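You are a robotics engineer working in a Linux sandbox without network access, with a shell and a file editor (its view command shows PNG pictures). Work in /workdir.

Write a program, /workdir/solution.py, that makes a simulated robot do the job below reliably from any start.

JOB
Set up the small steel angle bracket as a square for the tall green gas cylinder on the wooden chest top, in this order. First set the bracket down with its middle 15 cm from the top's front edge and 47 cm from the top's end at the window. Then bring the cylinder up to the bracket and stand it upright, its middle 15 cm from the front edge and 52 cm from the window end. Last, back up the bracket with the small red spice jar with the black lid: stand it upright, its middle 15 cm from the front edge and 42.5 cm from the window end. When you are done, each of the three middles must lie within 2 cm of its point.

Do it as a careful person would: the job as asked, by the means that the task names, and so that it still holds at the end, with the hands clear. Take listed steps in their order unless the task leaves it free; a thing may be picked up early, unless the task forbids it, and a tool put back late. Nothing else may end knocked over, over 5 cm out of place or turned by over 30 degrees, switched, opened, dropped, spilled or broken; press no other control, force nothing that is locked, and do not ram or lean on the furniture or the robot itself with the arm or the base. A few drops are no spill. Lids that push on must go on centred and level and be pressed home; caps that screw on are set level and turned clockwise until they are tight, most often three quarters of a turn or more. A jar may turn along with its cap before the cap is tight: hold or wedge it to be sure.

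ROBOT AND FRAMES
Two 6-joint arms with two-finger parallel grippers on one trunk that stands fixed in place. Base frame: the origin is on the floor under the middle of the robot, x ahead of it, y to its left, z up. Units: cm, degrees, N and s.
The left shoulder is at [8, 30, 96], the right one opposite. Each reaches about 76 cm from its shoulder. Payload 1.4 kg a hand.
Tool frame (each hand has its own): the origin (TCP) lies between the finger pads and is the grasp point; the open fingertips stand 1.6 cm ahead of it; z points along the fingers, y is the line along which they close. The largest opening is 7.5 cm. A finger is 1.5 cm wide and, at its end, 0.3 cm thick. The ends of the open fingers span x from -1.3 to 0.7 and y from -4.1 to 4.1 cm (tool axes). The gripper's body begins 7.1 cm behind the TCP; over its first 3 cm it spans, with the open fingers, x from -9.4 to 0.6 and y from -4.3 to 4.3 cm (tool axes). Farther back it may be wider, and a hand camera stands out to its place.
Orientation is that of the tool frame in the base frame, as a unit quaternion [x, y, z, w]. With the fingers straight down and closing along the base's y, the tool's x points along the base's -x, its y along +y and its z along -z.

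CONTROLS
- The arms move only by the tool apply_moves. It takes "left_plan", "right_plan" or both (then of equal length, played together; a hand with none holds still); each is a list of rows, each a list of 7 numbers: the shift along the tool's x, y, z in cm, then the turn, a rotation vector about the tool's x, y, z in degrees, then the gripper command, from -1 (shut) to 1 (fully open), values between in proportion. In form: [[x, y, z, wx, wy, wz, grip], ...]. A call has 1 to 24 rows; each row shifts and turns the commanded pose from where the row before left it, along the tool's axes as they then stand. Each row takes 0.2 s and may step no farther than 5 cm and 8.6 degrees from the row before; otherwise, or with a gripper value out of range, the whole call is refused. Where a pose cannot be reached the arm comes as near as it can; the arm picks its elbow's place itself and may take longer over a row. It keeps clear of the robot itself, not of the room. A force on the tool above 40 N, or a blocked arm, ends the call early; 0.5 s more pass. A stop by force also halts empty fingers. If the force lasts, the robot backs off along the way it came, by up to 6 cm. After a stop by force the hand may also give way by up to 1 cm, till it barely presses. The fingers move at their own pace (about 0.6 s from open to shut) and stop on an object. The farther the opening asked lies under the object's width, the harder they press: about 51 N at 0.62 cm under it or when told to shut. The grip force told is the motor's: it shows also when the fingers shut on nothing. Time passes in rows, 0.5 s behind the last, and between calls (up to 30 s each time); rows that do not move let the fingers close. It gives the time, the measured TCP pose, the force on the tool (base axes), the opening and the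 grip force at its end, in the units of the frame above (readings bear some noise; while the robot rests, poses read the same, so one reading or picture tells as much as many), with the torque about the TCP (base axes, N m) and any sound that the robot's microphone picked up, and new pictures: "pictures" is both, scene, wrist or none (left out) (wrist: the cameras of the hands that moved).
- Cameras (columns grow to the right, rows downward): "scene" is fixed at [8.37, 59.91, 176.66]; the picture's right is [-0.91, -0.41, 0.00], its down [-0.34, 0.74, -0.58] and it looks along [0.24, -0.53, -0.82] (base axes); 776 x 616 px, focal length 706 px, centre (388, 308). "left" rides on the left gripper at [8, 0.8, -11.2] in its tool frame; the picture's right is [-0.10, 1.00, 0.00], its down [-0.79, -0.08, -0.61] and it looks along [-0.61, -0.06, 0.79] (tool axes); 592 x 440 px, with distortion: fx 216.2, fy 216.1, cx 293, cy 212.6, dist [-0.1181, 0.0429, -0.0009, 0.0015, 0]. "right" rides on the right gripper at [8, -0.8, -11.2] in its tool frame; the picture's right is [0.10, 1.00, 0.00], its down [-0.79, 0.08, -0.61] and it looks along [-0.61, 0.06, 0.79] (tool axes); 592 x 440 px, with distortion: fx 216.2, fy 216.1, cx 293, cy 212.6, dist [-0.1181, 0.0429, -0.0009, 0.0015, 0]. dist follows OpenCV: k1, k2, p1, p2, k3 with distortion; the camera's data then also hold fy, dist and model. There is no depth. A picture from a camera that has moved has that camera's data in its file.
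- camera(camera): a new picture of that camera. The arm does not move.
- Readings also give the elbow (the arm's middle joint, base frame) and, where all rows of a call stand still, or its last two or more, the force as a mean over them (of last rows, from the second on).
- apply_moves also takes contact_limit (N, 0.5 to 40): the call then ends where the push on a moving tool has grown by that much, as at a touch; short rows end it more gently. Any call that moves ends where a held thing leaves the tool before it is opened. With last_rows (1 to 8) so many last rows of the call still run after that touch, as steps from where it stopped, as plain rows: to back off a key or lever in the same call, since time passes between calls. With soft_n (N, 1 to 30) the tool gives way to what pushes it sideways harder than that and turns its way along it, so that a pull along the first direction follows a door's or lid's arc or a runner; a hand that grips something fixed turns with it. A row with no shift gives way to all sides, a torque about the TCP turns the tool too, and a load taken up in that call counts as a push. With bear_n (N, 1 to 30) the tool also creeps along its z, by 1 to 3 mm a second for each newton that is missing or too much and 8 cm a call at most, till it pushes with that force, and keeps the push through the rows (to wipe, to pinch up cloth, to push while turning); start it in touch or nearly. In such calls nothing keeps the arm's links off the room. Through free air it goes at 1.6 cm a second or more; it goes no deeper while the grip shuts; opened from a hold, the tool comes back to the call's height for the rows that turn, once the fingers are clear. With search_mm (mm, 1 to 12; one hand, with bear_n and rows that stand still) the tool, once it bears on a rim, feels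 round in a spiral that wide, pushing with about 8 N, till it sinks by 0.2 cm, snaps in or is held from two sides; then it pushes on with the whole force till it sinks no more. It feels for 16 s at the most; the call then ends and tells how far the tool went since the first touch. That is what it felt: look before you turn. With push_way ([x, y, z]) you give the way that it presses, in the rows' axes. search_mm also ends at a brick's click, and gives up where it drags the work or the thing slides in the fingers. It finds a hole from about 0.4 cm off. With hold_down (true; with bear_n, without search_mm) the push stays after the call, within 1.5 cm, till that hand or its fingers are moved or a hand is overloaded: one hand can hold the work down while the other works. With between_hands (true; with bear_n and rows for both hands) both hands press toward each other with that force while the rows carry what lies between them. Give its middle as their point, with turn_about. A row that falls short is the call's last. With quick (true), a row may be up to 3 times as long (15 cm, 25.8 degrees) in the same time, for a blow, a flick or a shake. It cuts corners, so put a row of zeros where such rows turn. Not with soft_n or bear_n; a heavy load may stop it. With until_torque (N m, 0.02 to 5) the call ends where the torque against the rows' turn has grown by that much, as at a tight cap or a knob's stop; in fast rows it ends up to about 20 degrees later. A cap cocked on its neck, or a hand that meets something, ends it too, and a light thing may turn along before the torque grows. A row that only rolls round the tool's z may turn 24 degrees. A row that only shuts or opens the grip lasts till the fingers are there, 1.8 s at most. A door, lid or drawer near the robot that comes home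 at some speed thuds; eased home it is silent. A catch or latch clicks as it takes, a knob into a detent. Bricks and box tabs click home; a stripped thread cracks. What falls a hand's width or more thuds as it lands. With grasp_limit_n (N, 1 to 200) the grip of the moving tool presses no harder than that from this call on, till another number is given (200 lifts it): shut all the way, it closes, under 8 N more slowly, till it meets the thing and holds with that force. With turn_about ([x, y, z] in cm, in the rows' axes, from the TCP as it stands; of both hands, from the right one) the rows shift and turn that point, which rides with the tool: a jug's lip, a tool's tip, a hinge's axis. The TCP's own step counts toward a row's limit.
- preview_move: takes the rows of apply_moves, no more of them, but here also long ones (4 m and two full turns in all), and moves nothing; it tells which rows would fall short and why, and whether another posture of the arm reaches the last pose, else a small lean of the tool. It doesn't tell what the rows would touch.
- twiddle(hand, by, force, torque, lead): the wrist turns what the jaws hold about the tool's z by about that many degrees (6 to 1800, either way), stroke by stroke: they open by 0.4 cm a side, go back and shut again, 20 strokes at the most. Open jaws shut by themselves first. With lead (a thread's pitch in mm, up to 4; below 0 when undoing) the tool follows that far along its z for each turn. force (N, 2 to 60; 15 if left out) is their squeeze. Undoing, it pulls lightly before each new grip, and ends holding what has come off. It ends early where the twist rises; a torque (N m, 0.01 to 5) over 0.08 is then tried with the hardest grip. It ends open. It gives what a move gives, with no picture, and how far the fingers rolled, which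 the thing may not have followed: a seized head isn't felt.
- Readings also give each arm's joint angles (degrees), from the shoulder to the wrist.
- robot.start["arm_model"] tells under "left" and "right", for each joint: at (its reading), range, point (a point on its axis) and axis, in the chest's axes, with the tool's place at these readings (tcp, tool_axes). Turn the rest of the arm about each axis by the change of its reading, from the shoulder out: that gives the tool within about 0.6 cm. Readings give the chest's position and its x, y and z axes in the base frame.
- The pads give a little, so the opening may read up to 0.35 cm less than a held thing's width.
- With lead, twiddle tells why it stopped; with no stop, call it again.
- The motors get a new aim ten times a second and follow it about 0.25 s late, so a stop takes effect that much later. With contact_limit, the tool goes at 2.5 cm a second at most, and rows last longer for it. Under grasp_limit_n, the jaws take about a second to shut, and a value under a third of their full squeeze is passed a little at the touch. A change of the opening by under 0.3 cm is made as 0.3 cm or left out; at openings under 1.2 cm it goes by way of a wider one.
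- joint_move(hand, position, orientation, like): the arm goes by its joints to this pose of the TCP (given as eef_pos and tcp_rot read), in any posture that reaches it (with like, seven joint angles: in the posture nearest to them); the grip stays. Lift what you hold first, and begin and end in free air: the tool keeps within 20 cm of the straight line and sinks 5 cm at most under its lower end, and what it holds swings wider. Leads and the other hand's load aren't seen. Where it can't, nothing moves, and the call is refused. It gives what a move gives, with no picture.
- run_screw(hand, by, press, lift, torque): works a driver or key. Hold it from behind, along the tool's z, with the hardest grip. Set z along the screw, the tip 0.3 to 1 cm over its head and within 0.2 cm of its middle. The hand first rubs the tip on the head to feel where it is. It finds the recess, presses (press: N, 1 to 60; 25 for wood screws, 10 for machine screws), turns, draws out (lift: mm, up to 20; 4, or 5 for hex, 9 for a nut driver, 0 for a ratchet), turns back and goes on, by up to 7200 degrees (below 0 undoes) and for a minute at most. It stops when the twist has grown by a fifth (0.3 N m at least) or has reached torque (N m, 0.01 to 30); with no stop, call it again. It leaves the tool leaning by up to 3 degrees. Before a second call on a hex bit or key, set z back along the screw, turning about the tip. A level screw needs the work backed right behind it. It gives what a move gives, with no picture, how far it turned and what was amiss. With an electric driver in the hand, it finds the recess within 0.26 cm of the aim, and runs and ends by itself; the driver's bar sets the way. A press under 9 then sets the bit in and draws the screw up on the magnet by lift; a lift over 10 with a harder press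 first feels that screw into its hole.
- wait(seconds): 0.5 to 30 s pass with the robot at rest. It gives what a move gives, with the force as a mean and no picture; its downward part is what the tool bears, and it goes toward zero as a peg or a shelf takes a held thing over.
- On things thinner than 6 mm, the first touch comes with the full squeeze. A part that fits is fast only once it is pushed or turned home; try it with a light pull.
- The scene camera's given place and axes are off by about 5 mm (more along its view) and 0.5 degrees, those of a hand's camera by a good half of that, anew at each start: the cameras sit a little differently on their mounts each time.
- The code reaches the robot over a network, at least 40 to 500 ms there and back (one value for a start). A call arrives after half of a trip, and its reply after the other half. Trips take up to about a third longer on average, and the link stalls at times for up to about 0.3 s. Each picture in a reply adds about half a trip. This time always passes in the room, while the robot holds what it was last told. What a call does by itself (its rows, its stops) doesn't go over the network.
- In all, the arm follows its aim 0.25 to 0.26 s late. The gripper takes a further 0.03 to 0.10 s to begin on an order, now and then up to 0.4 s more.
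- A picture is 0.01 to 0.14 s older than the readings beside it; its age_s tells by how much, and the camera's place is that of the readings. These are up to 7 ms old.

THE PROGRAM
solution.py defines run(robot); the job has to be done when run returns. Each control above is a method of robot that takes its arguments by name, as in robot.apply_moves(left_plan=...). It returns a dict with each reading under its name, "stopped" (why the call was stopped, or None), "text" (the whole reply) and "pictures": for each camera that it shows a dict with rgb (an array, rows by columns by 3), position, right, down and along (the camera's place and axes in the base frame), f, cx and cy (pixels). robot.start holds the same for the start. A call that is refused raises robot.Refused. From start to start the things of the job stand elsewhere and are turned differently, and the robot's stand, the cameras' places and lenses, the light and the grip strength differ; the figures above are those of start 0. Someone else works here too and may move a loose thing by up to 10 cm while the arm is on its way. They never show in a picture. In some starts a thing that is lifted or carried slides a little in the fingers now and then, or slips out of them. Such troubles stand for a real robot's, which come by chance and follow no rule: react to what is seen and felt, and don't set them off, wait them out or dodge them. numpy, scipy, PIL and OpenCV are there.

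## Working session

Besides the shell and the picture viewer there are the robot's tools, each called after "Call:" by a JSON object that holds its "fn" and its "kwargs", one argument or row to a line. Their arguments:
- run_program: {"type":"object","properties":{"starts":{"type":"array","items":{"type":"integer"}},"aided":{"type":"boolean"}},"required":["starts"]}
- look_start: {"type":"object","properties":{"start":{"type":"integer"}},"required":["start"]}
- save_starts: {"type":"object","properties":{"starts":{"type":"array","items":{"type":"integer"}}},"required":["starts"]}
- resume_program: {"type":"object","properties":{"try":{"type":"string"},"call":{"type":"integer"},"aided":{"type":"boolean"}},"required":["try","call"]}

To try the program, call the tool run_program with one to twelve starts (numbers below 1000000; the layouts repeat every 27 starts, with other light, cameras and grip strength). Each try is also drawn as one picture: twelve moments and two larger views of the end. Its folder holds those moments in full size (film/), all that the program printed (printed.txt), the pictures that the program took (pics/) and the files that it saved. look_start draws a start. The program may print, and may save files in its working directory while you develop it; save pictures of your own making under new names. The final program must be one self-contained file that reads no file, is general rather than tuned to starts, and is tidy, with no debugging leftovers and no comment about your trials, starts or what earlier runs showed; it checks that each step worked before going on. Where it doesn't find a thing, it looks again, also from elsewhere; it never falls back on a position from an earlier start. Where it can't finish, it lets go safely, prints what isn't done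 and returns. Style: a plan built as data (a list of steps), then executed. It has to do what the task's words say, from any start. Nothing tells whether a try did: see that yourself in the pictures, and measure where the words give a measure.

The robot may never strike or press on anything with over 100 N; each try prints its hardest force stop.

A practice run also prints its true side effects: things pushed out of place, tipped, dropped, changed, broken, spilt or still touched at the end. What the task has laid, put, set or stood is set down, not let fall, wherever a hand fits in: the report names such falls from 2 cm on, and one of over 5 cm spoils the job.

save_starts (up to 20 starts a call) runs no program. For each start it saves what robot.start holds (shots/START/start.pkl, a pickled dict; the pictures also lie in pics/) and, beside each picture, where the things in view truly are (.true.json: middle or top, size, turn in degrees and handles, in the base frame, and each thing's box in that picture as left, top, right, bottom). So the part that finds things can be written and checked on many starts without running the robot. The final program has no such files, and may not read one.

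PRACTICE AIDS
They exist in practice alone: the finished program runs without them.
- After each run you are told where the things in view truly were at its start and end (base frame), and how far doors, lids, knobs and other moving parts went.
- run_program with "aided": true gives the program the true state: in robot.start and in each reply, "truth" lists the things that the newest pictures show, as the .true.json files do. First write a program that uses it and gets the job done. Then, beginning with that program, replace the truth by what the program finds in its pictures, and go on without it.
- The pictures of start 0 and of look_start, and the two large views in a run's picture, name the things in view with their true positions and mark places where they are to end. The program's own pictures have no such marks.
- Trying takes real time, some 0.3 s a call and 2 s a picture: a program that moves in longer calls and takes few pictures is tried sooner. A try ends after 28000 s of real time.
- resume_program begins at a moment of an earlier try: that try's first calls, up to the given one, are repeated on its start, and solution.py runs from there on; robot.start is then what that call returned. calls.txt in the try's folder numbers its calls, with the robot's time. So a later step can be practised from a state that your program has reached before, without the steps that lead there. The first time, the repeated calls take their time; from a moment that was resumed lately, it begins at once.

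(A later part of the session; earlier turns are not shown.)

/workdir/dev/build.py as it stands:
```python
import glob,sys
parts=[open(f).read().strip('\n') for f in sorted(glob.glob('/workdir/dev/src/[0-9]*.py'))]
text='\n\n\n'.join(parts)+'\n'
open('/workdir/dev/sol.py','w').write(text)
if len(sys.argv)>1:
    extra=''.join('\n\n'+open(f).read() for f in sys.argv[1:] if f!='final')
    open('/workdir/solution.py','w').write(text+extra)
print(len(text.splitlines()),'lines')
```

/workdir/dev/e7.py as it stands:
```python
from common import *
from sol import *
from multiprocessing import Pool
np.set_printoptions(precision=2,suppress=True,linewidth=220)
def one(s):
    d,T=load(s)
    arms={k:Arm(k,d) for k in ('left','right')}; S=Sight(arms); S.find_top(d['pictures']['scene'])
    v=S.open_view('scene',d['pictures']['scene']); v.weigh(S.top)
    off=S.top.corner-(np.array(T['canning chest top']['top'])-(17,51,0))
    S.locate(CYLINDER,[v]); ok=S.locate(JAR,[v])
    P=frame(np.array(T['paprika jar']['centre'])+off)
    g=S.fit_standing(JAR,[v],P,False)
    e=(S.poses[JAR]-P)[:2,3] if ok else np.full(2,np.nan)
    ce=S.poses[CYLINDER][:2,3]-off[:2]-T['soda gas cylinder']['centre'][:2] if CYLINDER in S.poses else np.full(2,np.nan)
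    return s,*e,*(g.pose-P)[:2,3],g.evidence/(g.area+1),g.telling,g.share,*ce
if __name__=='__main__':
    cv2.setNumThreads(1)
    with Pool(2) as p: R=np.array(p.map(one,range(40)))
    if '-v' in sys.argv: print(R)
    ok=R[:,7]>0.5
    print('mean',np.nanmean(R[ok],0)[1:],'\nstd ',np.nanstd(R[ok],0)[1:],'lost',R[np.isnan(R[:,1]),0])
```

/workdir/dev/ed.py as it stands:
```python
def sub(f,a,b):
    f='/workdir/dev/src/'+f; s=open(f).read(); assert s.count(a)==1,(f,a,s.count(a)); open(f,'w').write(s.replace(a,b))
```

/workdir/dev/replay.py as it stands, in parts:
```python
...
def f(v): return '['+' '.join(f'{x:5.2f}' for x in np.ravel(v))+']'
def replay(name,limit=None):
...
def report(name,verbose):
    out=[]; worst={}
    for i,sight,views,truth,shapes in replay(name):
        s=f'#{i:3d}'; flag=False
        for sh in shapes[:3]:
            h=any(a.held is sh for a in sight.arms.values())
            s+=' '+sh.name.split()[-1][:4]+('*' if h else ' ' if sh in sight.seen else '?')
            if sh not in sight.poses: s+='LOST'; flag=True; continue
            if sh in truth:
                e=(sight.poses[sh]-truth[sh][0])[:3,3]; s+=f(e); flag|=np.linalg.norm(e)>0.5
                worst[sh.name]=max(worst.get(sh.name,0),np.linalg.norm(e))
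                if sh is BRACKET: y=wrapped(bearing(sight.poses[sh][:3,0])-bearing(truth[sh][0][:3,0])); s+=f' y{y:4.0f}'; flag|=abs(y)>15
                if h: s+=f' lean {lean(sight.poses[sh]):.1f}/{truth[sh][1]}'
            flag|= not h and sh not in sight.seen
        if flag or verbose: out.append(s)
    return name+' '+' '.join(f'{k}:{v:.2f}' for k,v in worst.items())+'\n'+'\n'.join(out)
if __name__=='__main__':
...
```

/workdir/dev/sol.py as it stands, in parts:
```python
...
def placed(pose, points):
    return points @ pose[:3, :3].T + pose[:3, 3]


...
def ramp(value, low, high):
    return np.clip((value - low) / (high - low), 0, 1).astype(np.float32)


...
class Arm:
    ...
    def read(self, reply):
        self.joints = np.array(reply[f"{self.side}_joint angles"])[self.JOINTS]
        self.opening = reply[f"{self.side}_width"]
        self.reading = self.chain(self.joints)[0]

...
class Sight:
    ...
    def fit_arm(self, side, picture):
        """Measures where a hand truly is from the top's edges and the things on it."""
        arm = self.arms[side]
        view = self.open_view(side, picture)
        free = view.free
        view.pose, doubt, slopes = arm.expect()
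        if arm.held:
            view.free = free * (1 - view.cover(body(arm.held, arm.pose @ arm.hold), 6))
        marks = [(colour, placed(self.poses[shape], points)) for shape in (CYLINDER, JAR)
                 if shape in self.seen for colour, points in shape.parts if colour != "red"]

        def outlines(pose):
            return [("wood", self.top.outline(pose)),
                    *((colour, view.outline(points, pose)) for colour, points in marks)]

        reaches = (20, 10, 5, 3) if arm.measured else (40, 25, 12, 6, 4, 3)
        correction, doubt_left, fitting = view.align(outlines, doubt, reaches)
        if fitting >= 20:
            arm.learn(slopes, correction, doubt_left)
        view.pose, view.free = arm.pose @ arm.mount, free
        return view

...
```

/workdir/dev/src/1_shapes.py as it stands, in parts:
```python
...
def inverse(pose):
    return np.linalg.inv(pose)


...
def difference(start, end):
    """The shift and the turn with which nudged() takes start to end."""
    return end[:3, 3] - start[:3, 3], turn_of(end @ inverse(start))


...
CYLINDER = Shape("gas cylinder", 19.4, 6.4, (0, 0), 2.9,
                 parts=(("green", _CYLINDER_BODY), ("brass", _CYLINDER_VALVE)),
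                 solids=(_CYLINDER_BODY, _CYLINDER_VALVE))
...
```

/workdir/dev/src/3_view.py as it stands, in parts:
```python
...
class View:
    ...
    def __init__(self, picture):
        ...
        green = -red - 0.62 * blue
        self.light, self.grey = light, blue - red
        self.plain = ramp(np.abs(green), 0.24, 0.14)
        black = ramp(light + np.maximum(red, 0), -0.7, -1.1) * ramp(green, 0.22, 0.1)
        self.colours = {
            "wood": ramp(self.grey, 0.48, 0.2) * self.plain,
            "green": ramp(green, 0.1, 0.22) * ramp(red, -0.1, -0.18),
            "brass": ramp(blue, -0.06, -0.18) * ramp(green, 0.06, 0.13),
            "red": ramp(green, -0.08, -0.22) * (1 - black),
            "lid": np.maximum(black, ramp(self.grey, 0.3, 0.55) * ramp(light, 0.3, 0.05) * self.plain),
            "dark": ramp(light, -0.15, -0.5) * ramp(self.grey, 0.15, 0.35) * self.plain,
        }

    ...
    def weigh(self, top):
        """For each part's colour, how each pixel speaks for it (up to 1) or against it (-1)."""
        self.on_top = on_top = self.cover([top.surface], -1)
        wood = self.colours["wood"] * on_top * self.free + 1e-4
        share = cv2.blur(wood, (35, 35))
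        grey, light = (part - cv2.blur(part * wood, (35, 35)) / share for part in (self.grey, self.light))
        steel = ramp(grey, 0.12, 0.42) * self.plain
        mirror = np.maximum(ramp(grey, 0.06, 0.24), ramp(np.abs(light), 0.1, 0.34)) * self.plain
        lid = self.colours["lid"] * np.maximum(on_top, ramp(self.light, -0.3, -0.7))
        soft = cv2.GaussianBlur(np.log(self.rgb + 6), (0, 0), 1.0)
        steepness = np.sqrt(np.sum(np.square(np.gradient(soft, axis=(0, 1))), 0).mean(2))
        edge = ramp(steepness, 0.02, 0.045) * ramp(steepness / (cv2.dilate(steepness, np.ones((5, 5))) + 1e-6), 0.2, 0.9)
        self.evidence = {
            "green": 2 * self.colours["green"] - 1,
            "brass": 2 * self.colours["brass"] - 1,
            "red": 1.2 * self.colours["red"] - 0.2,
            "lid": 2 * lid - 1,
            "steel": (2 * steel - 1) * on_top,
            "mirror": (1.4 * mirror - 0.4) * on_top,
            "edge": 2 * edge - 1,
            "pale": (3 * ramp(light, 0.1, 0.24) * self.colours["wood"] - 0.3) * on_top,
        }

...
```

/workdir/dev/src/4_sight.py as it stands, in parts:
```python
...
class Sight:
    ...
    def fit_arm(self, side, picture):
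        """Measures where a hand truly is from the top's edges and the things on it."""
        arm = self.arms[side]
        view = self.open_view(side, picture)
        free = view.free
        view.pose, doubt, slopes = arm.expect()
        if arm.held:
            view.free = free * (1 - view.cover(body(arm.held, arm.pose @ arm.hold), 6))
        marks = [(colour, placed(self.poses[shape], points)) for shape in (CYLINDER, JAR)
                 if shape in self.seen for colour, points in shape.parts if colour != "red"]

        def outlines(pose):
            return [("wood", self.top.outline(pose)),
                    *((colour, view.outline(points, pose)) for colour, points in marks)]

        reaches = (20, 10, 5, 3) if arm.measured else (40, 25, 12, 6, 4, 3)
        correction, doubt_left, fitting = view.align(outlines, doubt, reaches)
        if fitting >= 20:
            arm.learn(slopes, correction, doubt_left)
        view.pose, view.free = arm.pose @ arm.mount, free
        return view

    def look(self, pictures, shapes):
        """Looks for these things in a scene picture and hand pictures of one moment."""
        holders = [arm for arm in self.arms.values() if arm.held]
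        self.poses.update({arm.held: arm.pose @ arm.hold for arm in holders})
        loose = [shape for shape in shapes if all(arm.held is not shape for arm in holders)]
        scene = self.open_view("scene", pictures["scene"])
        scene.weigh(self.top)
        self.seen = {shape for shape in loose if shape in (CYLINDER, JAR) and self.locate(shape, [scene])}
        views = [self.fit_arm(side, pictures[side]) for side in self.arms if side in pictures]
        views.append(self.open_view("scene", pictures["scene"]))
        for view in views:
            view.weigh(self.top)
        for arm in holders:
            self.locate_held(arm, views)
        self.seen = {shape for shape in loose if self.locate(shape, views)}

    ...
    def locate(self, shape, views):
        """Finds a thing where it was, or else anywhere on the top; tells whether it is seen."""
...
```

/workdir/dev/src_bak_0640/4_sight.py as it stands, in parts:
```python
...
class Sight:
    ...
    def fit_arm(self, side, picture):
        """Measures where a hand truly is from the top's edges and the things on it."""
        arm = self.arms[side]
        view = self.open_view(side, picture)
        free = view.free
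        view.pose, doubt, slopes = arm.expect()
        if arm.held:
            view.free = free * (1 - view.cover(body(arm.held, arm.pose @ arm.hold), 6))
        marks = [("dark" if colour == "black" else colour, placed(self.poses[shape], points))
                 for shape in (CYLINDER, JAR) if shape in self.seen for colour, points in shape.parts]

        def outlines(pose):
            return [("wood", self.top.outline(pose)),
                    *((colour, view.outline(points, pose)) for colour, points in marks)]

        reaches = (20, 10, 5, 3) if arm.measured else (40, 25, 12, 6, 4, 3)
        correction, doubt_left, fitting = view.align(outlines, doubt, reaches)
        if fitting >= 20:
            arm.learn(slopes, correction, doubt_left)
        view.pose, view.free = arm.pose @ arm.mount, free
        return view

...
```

View /tmp/m3.png

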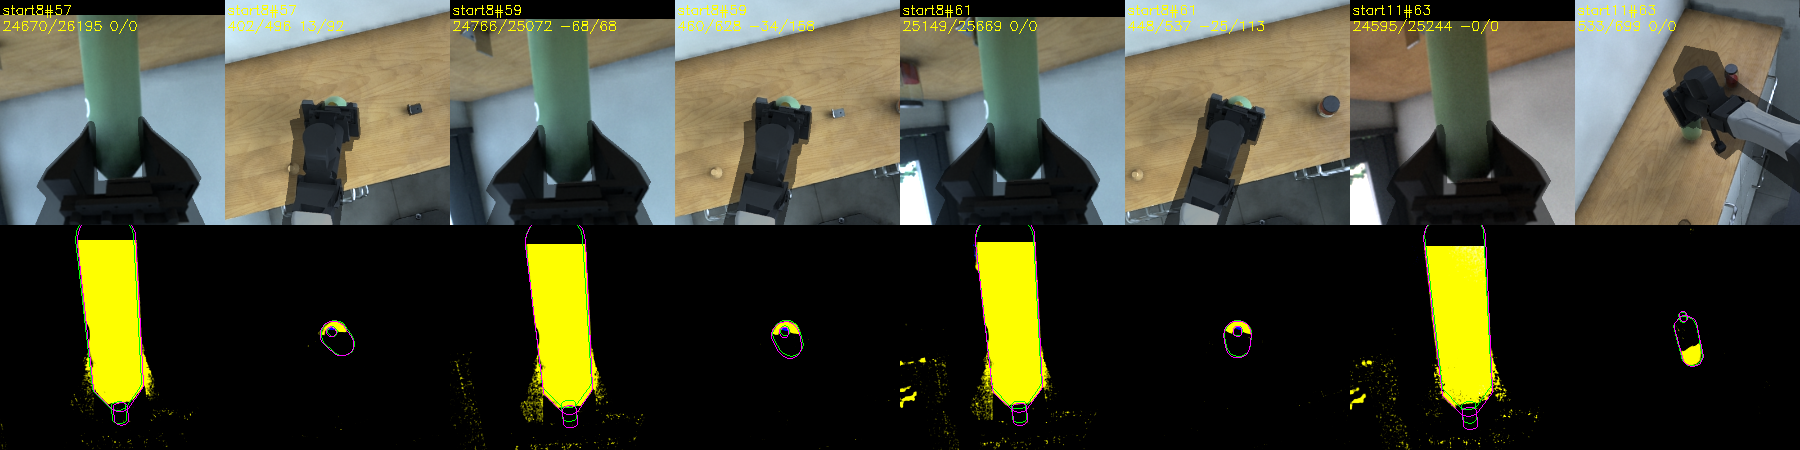

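```bash
cd /workdir/dev; export OMP_NUM_THREADS=1 OPENBLAS_NUM_THREADS=1; cat > e8.py <<'E'
from replay import *
for name in sys.argv[1:]:
    for i,sight,views,truth,shapes in replay(name):
        for a in sight.arms.values():
            if a.held is CYLINDER:
                d=difference(a.reading,a.pose); T=truth.get(CYLINDER)
                th=inverse(a.pose)@T[0] if T else np.eye(4)
                print(name,i,'err',f(d[0]),f(d[1]),'hold',f(a.hold[:3,3]),'true hold',f(th[:3,3]),'e',f((sight.poses[CYLINDER]-T[0])[:3,3]) if T else '',T and T[1],[s.name for s in sight.seen])
E
python e8.py 011_start8 011_start11; grep -A2 -E "^#(53|57|59|61|63) " /workdir/runs/011_start8/trace.txt
```

```text
011_start8 57 err [ 0.83  1.16 -1.74] [ 4.06  2.62 -0.61] hold [ 1.77  0.00  0.80] true hold [ 1.83 -0.19  0.91] e [ 0.00  0.20  0.11] 0 ['angle bracket', 'spice jar']
011_start8 59 err [ 0.57  1.47 -1.26] [ 4.56  2.78 -0.03] hold [ 1.80 -0.00  0.82] true hold [ 2.01 -0.12  1.52] e [-0.42  0.31  0.53] 1 ['angle bracket', 'spice jar']
011_start8 61 err [ 0.85  1.52 -1.49] [ 4.82  1.88  0.04] hold [ 1.81 -0.00  0.81] true hold [ 1.92 -0.05  1.19] e [-0.22  0.19  0.28] 0 ['angle bracket', 'spice jar']
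011_start8 63 err [ 0.95  1.33 -1.61] [ 4.68  1.62 -0.52] hold [ 1.84 -0.00  0.72] true hold [ 1.87 -0.12  1.03] e [-0.15  0.23  0.18] 0 ['angle bracket', 'spice jar']
011_start11 57 err [ 0.10 -0.88  0.49] [ 1.76 -1.77  0.28] hold [ 1.71  0.00  0.59] true hold [ 1.66 -0.19  0.79] e [-0.18  0.21  0.05] 0 ['angle bracket', 'spice jar']
011_start11 59 err [ 0.16 -0.91  0.48] [ 1.53 -1.99  0.46] hold [ 1.83 -0.00  0.53] true hold [ 1.93 -0.11  0.66] e [-0.03  0.12  0.14] 2 ['angle bracket', 'spice jar']
011_start11 61 err [ 0.22 -0.93  0.54] [ 1.17 -2.20  0.71] hold [ 1.85 -0.00  0.53] true hold [ 1.94 -0.05  0.65] e [-0.04  0.07  0.14] 3 ['angle bracket', 'spice jar']
011_start11 63 err [ 0.03 -0.74  0.94] [ 1.11 -1.69  1.34] hold [ 1.85 -0.00  0.53] true hold [ 2.13 -0.03  1.22] e [-0.38  0.26  0.58] 2 ['angle bracket', 'spice jar']
011_start11 65 err [ 0.22 -0.77  0.83] [ 0.99 -2.08  1.13] hold [ 1.85 -0.00  0.53] true hold [ 2.01 -0.09  0.98] e [-0.23  0.23  0.35] 3 ['angle bracket', 'spice jar']
#53 t96.2 approach.look l n1 p[54.46, 13.59, 101.27] F[-4.1, 1.1, -0.9] w7.5 g0.0  
      lerr[0.93 0.85 -1.34][3.72 1.99 -1.16]
      cyli e[-0.04 -0.01 0.00] @[54.6, 13.8, 98.2] jar e[-0.05 -0.11 0.05] @[50.7, -19.9, 92.2] brac? e[0.01 -0.05 0.00] y2 @[53.0, -3.8, 90.0]
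--
#57 t101.7 check_hold.look l n1 p[54.78, 13.43, 102.7] F[0.2, 0.0, -9.0] w5.71 g52.2  
      lerr[0.85 1.17 -1.72][4.06 2.69 -0.60] hold[1.85 0.00 0.79] lean0.2 under0.86
      cyli* e[-0.03 0.22 0.07] @[54.7, 13.7, 99.0] jar e[-0.05 -0.11 0.05] @[50.7, -19.9, 92.2] brac? e[0.01 -0.05 0.00] y2 @[53.0, -3.8, 90.0]
--
#59 t105.3 check_hold.look l n1 p[53.82, 7.14, 104.07] F[-3.9, 2.2, -6.9] w5.71 g52.8  
      lerr[0.86 1.31 -1.58][4.45 2.30 -0.35] hold[1.92 0.00 0.77] lean0.3 under2.31
      cyli* e[-0.20 0.18 0.13] TILT1 @[53.9, 7.6, 100.4] jar e[-0.09 -0.09 0.05] @[50.7, -19.9, 92.2] brac? e[0.01 -0.05 0.00] y2 @[53.0, -3.8, 90.0]
--
#61 t108.8 check_hold.look l n1 p[52.85, 0.65, 103.24] F[-3.9, 2.7, -8.5] w5.71 g52.0  
      lerr[0.91 1.41 -1.60][4.77 1.67 -0.27] hold[1.91 0.00 0.78] lean0.5 under1.38
      cyli* e[-0.22 0.12 0.10] @[53.0, 1.3, 99.5] jar e[-0.03 -0.09 0.05] @[50.7, -19.9, 92.2] brac e[0.02 -0.06 0.00] y2 @[53.0, -3.8, 90.0]
--
#63 t111.1 check_hold.look l n1 p[53.07, 0.69, 101.99] F[0.3, -0.3, -3.4] w5.71 g52.4  
      lerr[0.90 1.32 -1.58][4.70 1.66 -0.51] hold[1.91 -0.00 0.71] lean0.6 under0.13
      cyli* e[-0.24 0.24 0.16] @[53.2, 1.2, 98.2] jar e[-0.03 -0.09 0.05] @[50.7, -19.9, 92.2] brac e[0.08 -0.00 0.00] y2 @[53.0, -3.8, 90.0]
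```

```bash
cd /workdir/dev; export OMP_NUM_THREADS=1 OPENBLAS_NUM_THREADS=1; python - <<'E'
s=open('replay.py').read()
s=s.replace("worst[sh.name]=max(worst.get(sh.name,0),np.linalg.norm(e))","worst.setdefault(sh.name,[]).append(np.linalg.norm(e))")
s=s.replace("f'{k}:{v:.2f}' for k,v","f'{k}:{max(v):.2f}/{np.sqrt(np.mean(np.square(v))):.3f}' for k,v")
open('replay.py','w').write(s)
from ed import sub
sub('3_view.py','''"red": ramp(green, -0.08, -0.22) * (1 - black),''','''"red": ramp(green, -0.08, -0.22),''')
sub('4_sight.py','''        marks = [(colour, placed(self.poses[shape], points)) for shape in (CYLINDER, JAR)
                 if shape in self.seen for colour, points in shape.parts if colour != "red"]
''','''        marks = [("dark" if colour == "lid" else colour, placed(self.poses[shape], points))
                 for shape in (CYLINDER, JAR) if shape in self.seen for colour, points in shape.parts]
''')
E
python build.py; python e7.py; R="011_start3 011_start5 011_start8 011_start11"; python replay.py $R
echo NO JAR MARK; sed -i 's/for shape in (CYLINDER, JAR) if shape in self.seen for colour/for shape in (CYLINDER,) if shape in self.seen for colour/' sol.py; python replay.py $R
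echo LID ONLY; python build.py;  sed -i 's/if shape in self.seen for colour, points in shape.parts\]/if shape in self.seen for colour, points in shape.parts if colour!="red"]/' sol.py; python replay.py $R
```

```text
1231 lines
mean [ -0.06  -0.04  -0.04  -0.07   0.77 276.83   0.97  -0.04  -0.01] 
std  [  0.05   0.09   0.04   0.09   0.14 168.44   0.09   0.08   0.1 ] lost [ 2.  3.  4.  7. 10. 15. 18. 23. 27. 33. 37. 38.]
011_start3 gas cylinder:0.32/0.100 spice jar:0.18/0.115 angle bracket:0.35/0.176

011_start5 gas cylinder:0.08/0.039 spice jar:0.33/0.169 angle bracket:0.21/0.080
#100 cyli [-0.02  0.05  0.00] jar?[-0.04  0.20  0.05] brac [ 0.13  0.06  0.00] y   1
011_start8 gas cylinder:0.43/0.136 spice jar:0.19/0.114 angle bracket:0.31/0.121
# 29 cyli [-0.10  0.05  0.00] jar?[-0.16 -0.01  0.05] brac [-0.06  0.11  0.00] y   3
011_start11 gas cylinder:0.40/0.227 spice jar:0.47/0.283 angle bracket:0.35/0.213
# 41 cyli [-0.15  0.16  0.00] jar?[-0.22  0.40  0.05] brac*[-0.18  0.31 -0.00] y   2 lean 0.1/0
NO JAR MARK
011_start3 gas cylinder:0.29/0.093 spice jar:0.23/0.145 angle bracket:0.49/0.215
# 81 cyli [-0.04 -0.05  0.00] jar [-0.03 -0.17  0.05] brac [-0.13  0.47  0.00] y-122
# 85 cyli [-0.03 -0.06  0.00] jar*[-0.08 -0.04 -0.00] lean 0.5/0 brac [-0.12  0.47  0.00] y-121
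# 87 cyli [-0.01 -0.08  0.00] jar*[-0.01 -0.09  0.03] lean 0.6/0 brac [ 0.21  0.39  0.00] y-123
# 89 cyli [ 0.01 -0.04  0.00] jar*[-0.05 -0.01 -0.01] lean 0.6/0 brac [-0.03 -0.10  0.00] y -99
# 91 cyli [ 0.02 -0.03  0.00] jar*[-0.03 -0.09 -0.01] lean 0.4/0 brac [-0.02 -0.33  0.00] y-103
# 96 cyli [ 0.01 -0.05  0.00] jar [-0.02 -0.01  0.05] brac [ 0.05 -0.01  0.00] y-178
011_start5 gas cylinder:0.08/0.041 spice jar:0.37/0.184 angle bracket:0.21/0.085
#100 cyli [-0.03  0.06  0.00] jar?[-0.04  0.20  0.05] brac [ 0.13  0.06  0.00] y   1
011_start8 gas cylinder:0.29/0.097 spice jar:0.19/0.112 angle bracket:0.31/0.132
# 29 cyli [-0.09  0.04  0.00] jar?[-0.16 -0.01  0.05] brac [-0.04  0.10  0.00] y  -2
011_start11 gas cylinder:0.28/0.200 spice jar:0.46/0.259 angle bracket:0.40/0.237
# 41 cyli [-0.14  0.15  0.00] jar?[-0.03  0.25  0.05] brac*[-0.20  0.35  0.02] y   2 lean 0.1/0
LID ONLY
1231 lines
011_start3 gas cylinder:0.27/0.104 spice jar:0.23/0.130 angle bracket:0.32/0.165

011_start5 gas cylinder:0.08/0.037 spice jar:0.32/0.174 angle bracket:0.21/0.081
#100 cyli [-0.02  0.05  0.00] jar?[-0.04  0.20  0.05] brac [ 0.13  0.04  0.00] y   1
011_start8 gas cylinder:0.42/0.130 spice jar:0.18/0.105 angle bracket:0.32/0.132
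# 29 cyli [-0.11  0.03  0.00] jar?[-0.15  0.02  0.05] brac [-0.05  0.12  0.00] y  -2
011_start11 gas cylinder:0.43/0.231 spice jar:0.40/0.251 angle bracket:0.37/0.213
# 41 cyli [-0.15  0.16  0.00] jar?[-0.01  0.14  0.05] brac*[-0.19  0.25  0.02] y   2 lean 0.1/0
```

```bash
cd /workdir/dev; export OMP_NUM_THREADS=1 OPENBLAS_NUM_THREADS=1; python - <<'E'
from ed import sub
sub('4_sight.py','''        marks = [("dark" if colour == "lid" else colour, placed(self.poses[shape], points))
                 for shape in (CYLINDER, JAR) if shape in self.seen for colour, points in shape.parts]
''','''        marks = [(colour, placed(self.poses[CYLINDER], points))
                 for colour, points in CYLINDER.parts if CYLINDER in self.seen]
''')
sub('4_sight.py','''self.seen = {shape for shape in loose if shape in (CYLINDER, JAR) and self.locate(shape, [scene])}''','''self.seen = {CYLINDER} if CYLINDER in loose and self.locate(CYLINDER, [scene]) else set()''')
sub('4_sight.py','''from the top's edges and the things on it."""''','''from the top's edges and the standing cylinder."""''')
E
python build.py;R="011_start3 011_start5 011_start8 011_start11"; python replay.py $R; H=40 python e4.py bra 011_start3:77,79,81,85,96
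```

```text
1231 lines
011_start3 gas cylinder:0.29/0.093 spice jar:0.23/0.156 angle bracket:0.49/0.216
# 81 cyli [-0.04 -0.05  0.00] jar [-0.02 -0.21  0.05] brac [-0.13  0.47  0.00] y-122
# 85 cyli [-0.03 -0.06  0.00] jar*[-0.08 -0.04 -0.00] lean 0.5/0 brac [-0.12  0.47  0.00] y-121
# 87 cyli [-0.01 -0.08  0.00] jar*[-0.01 -0.09  0.03] lean 0.6/0 brac [ 0.21  0.39  0.00] y-123
# 89 cyli [ 0.01 -0.04  0.00] jar*[-0.05 -0.01 -0.01] lean 0.6/0 brac [-0.03 -0.10  0.00] y -99
# 91 cyli [ 0.02 -0.03  0.00] jar*[-0.03 -0.09 -0.01] lean 0.4/0 brac [-0.02 -0.33  0.00] y-103
# 96 cyli [ 0.01 -0.05  0.00] jar [-0.02 -0.04  0.05] brac [ 0.05 -0.01  0.00] y-178
011_start5 gas cylinder:0.08/0.041 spice jar:0.33/0.196 angle bracket:0.21/0.085
#100 cyli [-0.03  0.06  0.00] jar?[-0.04  0.20  0.05] brac [ 0.13  0.06  0.00] y   1
011_start8 gas cylinder:0.29/0.097 spice jar:0.19/0.110 angle bracket:0.31/0.132
# 29 cyli [-0.09  0.04  0.00] jar?[-0.16 -0.01  0.05] brac [-0.04  0.10  0.00] y  -2
011_start11 gas cylinder:0.28/0.200 spice jar:0.47/0.274 angle bracket:0.40/0.237
# 41 cyli [-0.14  0.15  0.00] jar?[-0.22  0.41  0.05] brac*[-0.20  0.35  0.02] y   2 lean 0.1/0
```

View /tmp/m3.png

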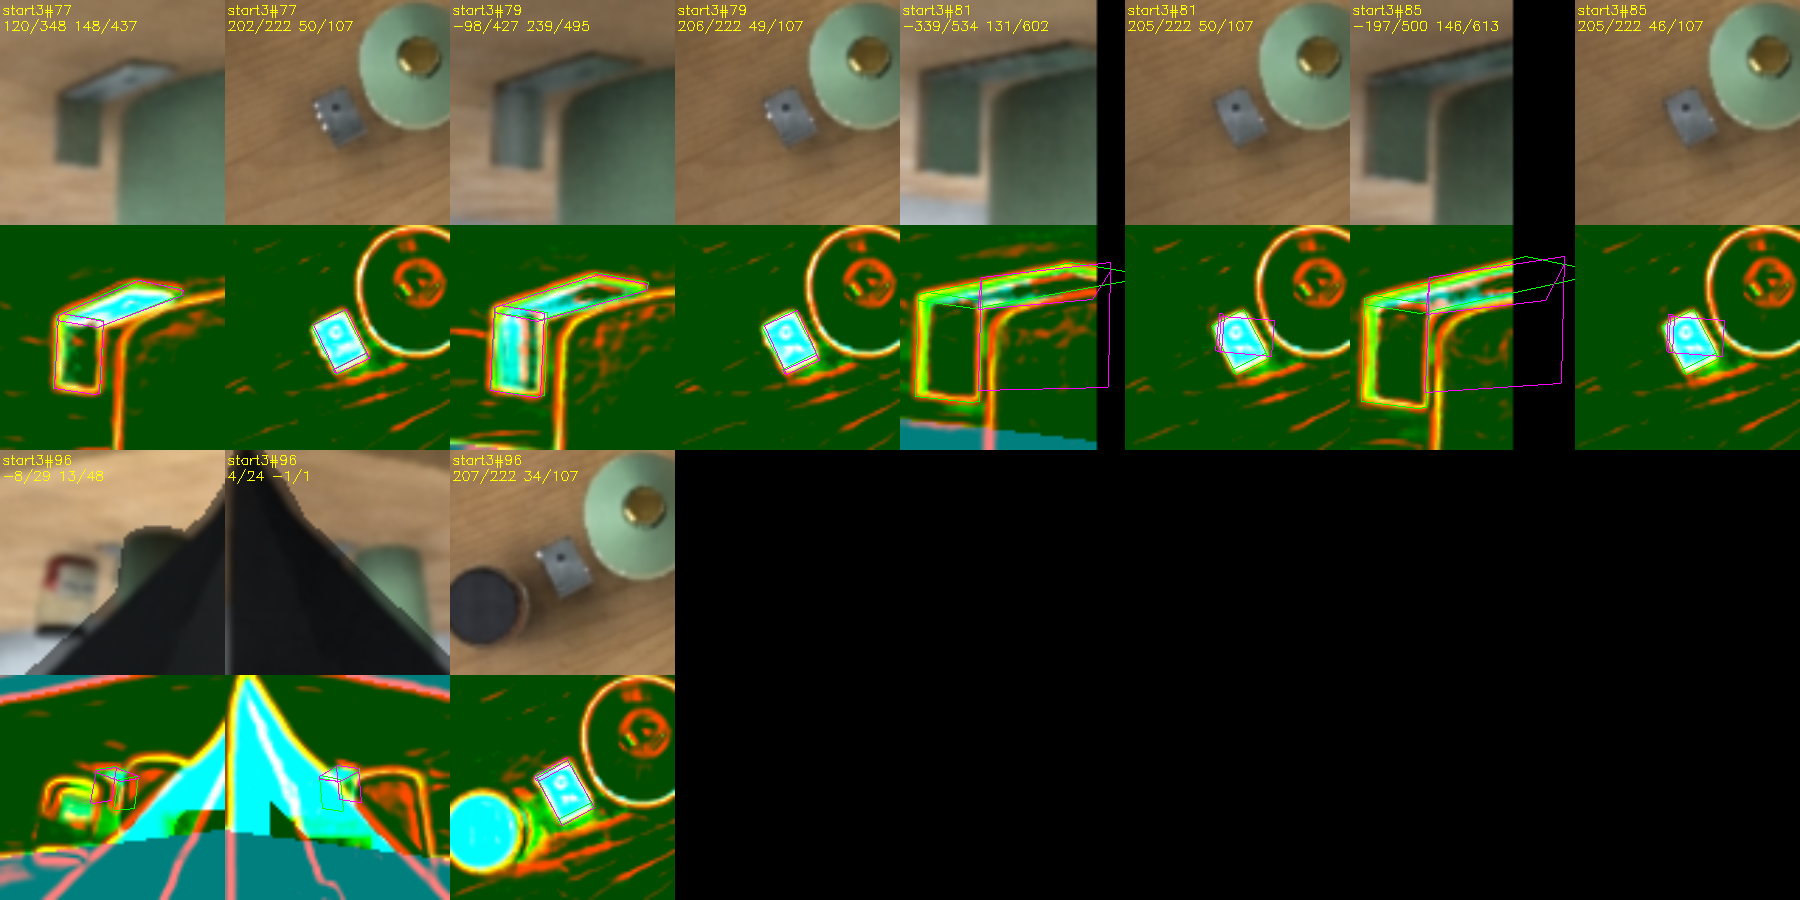

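```bash
cd /workdir/dev; export OMP_NUM_THREADS=1 OPENBLAS_NUM_THREADS=1; python - <<'E'
from ed import sub
sub('3_view.py','''        steel = ramp(grey, 0.12, 0.42) * self.plain
        mirror = np.maximum(ramp(grey, 0.06, 0.24), ramp(np.abs(light), 0.1, 0.34)) * self.plain
''','''        mirror = np.maximum(ramp(grey, 0.06, 0.24), ramp(np.abs(light), 0.1, 0.34))
''')
sub('3_view.py','''"steel": (2 * steel - 1) * on_top,''','''"steel": (2 * ramp(grey, 0.12, 0.42) - 1) * self.plain * on_top,''')
sub('3_view.py','''"mirror": (1.4 * mirror - 0.4) * on_top,''','''"mirror": (1.4 * mirror - 0.4) * self.plain * on_top,''')
E
python build.py;R="011_start3 011_start5 011_start8 011_start11"; python replay.py $R; python t5.py | tail -40; cat cache.py e2.py
```

```text
1230 lines
011_start3 gas cylinder:0.29/0.093 spice jar:0.23/0.156 angle bracket:0.33/0.162

011_start5 gas cylinder:0.08/0.041 spice jar:0.33/0.196 angle bracket:0.20/0.083
#100 cyli [-0.03  0.06  0.00] jar?[-0.04  0.20  0.05] brac [ 0.13  0.04  0.00] y   1
011_start8 gas cylinder:0.29/0.096 spice jar:0.19/0.110 angle bracket:0.33/0.135
# 29 cyli [-0.09  0.04  0.00] jar?[-0.16 -0.01  0.05] brac [-0.04  0.10  0.00] y  -2
011_start11 gas cylinder:0.28/0.208 spice jar:0.47/0.279 angle bracket:0.40/0.244
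# 41 cyli [-0.14  0.15  0.00] jar?[-0.22  0.41  0.05] brac*[-0.20  0.35  0.02] y   2 lean 0.1/0
0 [-1.  -0.5]  cyli  0.02,-0.12 jar -0.02,-0.10 brac  0.05,-0.22 yaw    3 knob LOST       
1 [-1.5  0.5]  cyli  0.01,-0.17 jar  0.02,-0.17 brac  0.07,-0.25 yaw   -1 knob LOST       
2 [ 0.25 -0.25]  cyli -0.01, 0.15 jar LOST        brac LOST        knob LOST       
3 [ 0.75 -1.  ]  cyli -0.02, 0.05 jar LOST        brac LOST        knob -0.23,-0.13
4 [1.25 1.75]  cyli -0.13,-0.15 jar LOST        brac  4.80,-6.11 yaw  -47 knob LOST       
5 [ 0.5  -0.25]  cyli -0.14, 0.08 jar -0.12,-0.01 brac  0.02,-0.05 yaw   -0 knob LOST       
6 [0.25 0.  ]  cyli  0.05, 0.15 jar  0.05,-0.01 brac  0.08,-0.12 yaw    1 knob LOST       
7 [ 1.75 -0.75]  cyli -0.22,-0.04 jar LOST        brac LOST        knob LOST       
8 [0.75 0.75]  cyli -0.00,-0.05 jar -0.06,-0.09 brac -0.04,-0.04 yaw    1 knob LOST       
9 [1. 0.]  cyli LOST        jar -0.14, 0.08 brac -0.12, 0.19 yaw    1 knob LOST       
10 [ 0.75 -1.25]  cyli -0.04, 0.00 jar LOST        brac -0.05, 0.12 yaw   -1 knob LOST       
11 [1. 0.]  cyli -0.09, 0.02 jar -0.11, 0.06 brac  0.03,-0.09 yaw    0 knob LOST       
12 [-0.75 -1.  ]  cyli  0.01,-0.00 jar -0.03,-0.07 brac -0.07,-0.04 yaw   -2 knob LOST       
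13 [-1.75  0.5 ]  cyli -0.01,-0.06 jar -0.07,-0.16 brac  0.10,-0.21 yaw   -1 knob LOST       
14 [0.5  1.75]  cyli LOST        jar -0.09, 0.08 brac  0.07,-0.09 yaw   -1 knob LOST       
15 [0.   0.25]  cyli -0.01, 0.08 jar LOST        brac  3.84,-11.09 yaw  -95 knob LOST       
16 [0.25 0.25]  cyli -0.08,-0.03 jar -0.10,-0.01 brac  0.08,-0.12 yaw   -2 knob LOST       
17 [0.25 0.  ]  cyli -0.18, 0.04 jar -0.08, 0.12 brac -0.01, 0.02 yaw    1 knob LOST       
18 [-0.25  0.  ]  cyli  0.10, 0.09 jar LOST        brac  0.01, 0.06 yaw   -1 knob -0.04,-0.27
19 [-0.75 -0.75]  cyli  0.00, 0.03 jar -0.05,-0.09 brac  0.03,-0.13 yaw   -0 knob LOST       
20 [0.  0.5]  cyli -0.04,-0.07 jar -0.08,-0.04 brac  0.05,-0.18 yaw   -0 knob  0.10,-0.55
21 [0.25 1.  ]  cyli -0.05,-0.12 jar -0.08,-0.04 brac  0.03,-0.18 yaw   -1 knob LOST       
22 [-0.25 -1.25]  cyli -0.16, 0.05 jar -0.10,-0.01 brac  0.01,-0.07 yaw    2 knob LOST       
23 [-0.75  0.  ]  cyli  0.06,-0.04 jar LOST        brac -0.01,-0.04 yaw    1 knob LOST       
24 [1.5  0.25]  cyli -0.19, 0.05 jar -0.14, 0.12 brac -0.03,-0.04 yaw    1 knob LOST       
25 [0.25 0.25]  cyli -0.04,-0.12 jar -0.02,-0.18 brac -0.07,-0.07 yaw   -0 knob  0.02,-0.41
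26 [-1.   -0.75]  cyli  0.04,-0.07 jar -0.03,-0.07 brac -0.10,-0.10 yaw   -2 knob LOST       
27 [0.  0.5]  cyli -0.01, 0.02 jar LOST        brac LOST        knob LOST       
28 [-1.25 -0.5 ]  cyli  0.05, 0.08 jar -0.04, 0.07 brac  0.01, 0.09 yaw    0 knob -0.07,-0.02
29 [0.5  0.75]  cyli -0.09,-0.02 jar -0.11,-0.07 brac -0.03,-0.13 yaw    1 knob LOST       
30 [-1.75  0.  ]  cyli  0.13,-0.24 jar  0.01,-0.26 brac -0.02,-0.34 yaw    2 knob LOST       
31 [-0.5  0.5]  cyli -0.03,-0.04 jar -0.03,-0.12 brac  0.01,-0.08 yaw    1 knob LOST       
32 [0.5 0.5]  cyli -0.14, 0.07 jar -0.09, 0.01 brac  0.02, 0.00 yaw    3 knob LOST       
33 [1.5 1. ]  cyli -0.06,-0.13 jar LOST        brac  0.04,-0.10 yaw   -1 knob LOST       
34 [0.5 0.5]  cyli -0.12, 0.13 jar  0.06, 0.08 brac -0.02,-0.02 yaw    5 knob LOST       
35 [ 0.5  -0.25]  cyli  0.01, 0.00 jar -0.06,-0.03 brac -0.05, 0.02 yaw    1 knob LOST       
36 [-1.   0.5]  cyli  0.08, 0.16 jar -0.03, 0.02 brac  0.01, 0.02 yaw   -3 knob LOST       
37 [-1.  1.]  cyli  0.09, 0.07 jar LOST        brac LOST        knob LOST       
38 [-0.25  1.25]  cyli -0.03, 0.05 jar LOST        brac  3.64,-4.72 yaw -143 knob LOST       
39 [-1.   -0.25]  cyli -0.05,-0.17 jar -0.03,-0.13 brac  0.05,-0.27 yaw    5 knob LOST       
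from replay import *
def work(name):
    out=[]
    for i,sight,views,truth,shapes in replay(name):
        if BRACKET not in truth or any(a.held is BRACKET for a in sight.arms.values()): continue
        for k,v in enumerate(views):
            pose=truth[BRACKET][0]
            out.append(dict(name=name,i=i,scene=k==len(views)-1,pose=v.pose,focus=v.focus,centre=v.centre,rgb=v.rgb.astype(np.float16),free=sight.unhidden(v,BRACKET,pose).astype(np.uint8),corner=sight.top.corner,truth=pose,others={s.name:p for s,p in sight.poses.items()}))
    pickle.dump(out,open(f'/tmp/cache_{name}.pkl','wb')); return len(out)
if __name__=='__main__':
    from multiprocessing import Pool
    cv2.setNumThreads(1)
    with Pool(2) as p: print(p.map(work,sys.argv[1:]))
import glob,pickle,sys,itertools
from sol import *
def load(n):
    C=pickle.load(open(f'/tmp/cache_{n}.pkl','rb'))
    for i,g in itertools.groupby(C,key=lambda c:c['i']):
        g=list(g); vs=[]
        for c in g:
            P=c['pose']
            v=View(dict(position=P[:3,3],right=P[:3,0],down=P[:3,1],along=P[:3,2],f=c['focus'][0],fy=c['focus'][1],cx=c['centre'][0],cy=c['centre'][1],rgb=c['rgb']))
            v.free=c['free'].astype(np.float32); v.weigh(Top(c['corner'])); vs.append(v)
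        yield i,vs,g[0]
def work(n):
    cv2.setNumThreads(1); gb=cv2.GaussianBlur
    cv2.GaussianBlur=lambda im,k,s: im if s==0.6 else gb(im,k,s)
    rng=np.random.default_rng(0); S=Sight({}); R=[]
    for i,vs,c in load(n):
        T=c['truth']
        for kind,views in (('all',vs),('hand',vs[:-1])):
            if kind=='hand' and len(vs)==3: continue
            for rep in range(2):
                p=nudged(T,(*rng.normal(0,0.15,2),0),(0,0,rng.normal(0,4)))
                s=S.fit_standing(BRACKET,views,p,True)
                if s.in_sight: R.append((n,i,kind,0,s.evidence/s.area,s.likely,*(s.pose-T)[:2,3],wrapped(bearing(s.pose[:3,0])-bearing(T[:3,0])),s.share))
            for rep in range(4):
                a=rng.uniform(0,6.3); d=rng.uniform(1.5,3) if rep==0 else rng.uniform(3,10)
                p=nudged(T,(d*np.cos(a),d*np.sin(a),0))
                if p[0,3]<c['corner'][0]+3 or any(np.linalg.norm((q-p)[:2,3])<4.2 for k,q in c['others'].items() if k!=BRACKET.name): continue
                S.poses={sh:c['others'][sh.name] for sh in (CYLINDER,JAR) if sh.name in c['others']}
                s=S.fit_standing(BRACKET,views,p,True); S.poses={}
                if s.in_sight: R.append((n,i,kind,d,s.evidence/s.area,s.likely and apart(p,s.pose)[0]<0.8,0,0,0,s.share))
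    cv2.GaussianBlur=gb
    return R
if __name__=='__main__':
    from multiprocessing import Pool
    names=[f[11:-4] for f in sorted(glob.glob('/tmp/cache_*.pkl'))]
    with Pool(2) as p: R=sum(p.map(work,names),[])
    for kind in ('all','hand'):
        A=[r for r in R if r[2]==kind and r[3]==0]; X=np.array([r[4:] for r in A],float); e=np.hypot(X[:,2],X[:,3])
        print(kind,'true n',len(A),'good',X[:,1].mean().round(3),'ratio pct',np.percentile(X[:,0],[0,2,10,50]).round(2),'err',np.percentile(e,[50,90,100]).round(2),'yaw',np.percentile(abs(X[:,4]),[50,90,100]).round(0))
        print('   bad',[(r[0][4:],r[1],round(r[4],2),round(r[6],1),round(r[7],1),round(r[8]),round(r[9],1)) for r,ee in zip(A,e) if not r[5] or ee>0.5 or abs(r[8])>20][:14])
        for lo,hi in ((1,3),(3,11)):
            A=[r for r in R if r[2]==kind and lo<r[3]<=hi]; X=np.array([r[4:] for r in A],float)
            print(kind,'false',lo,'n',len(A),'good',X[:,1].mean().round(3),'ratio pct',np.percentile(X[:,0],[50,90,98,100]).round(2),[(r[0][4:],r[1],round(r[3],1),round(r[4],2),round(r[9],1)) for r in A if r[5]][:8])
```

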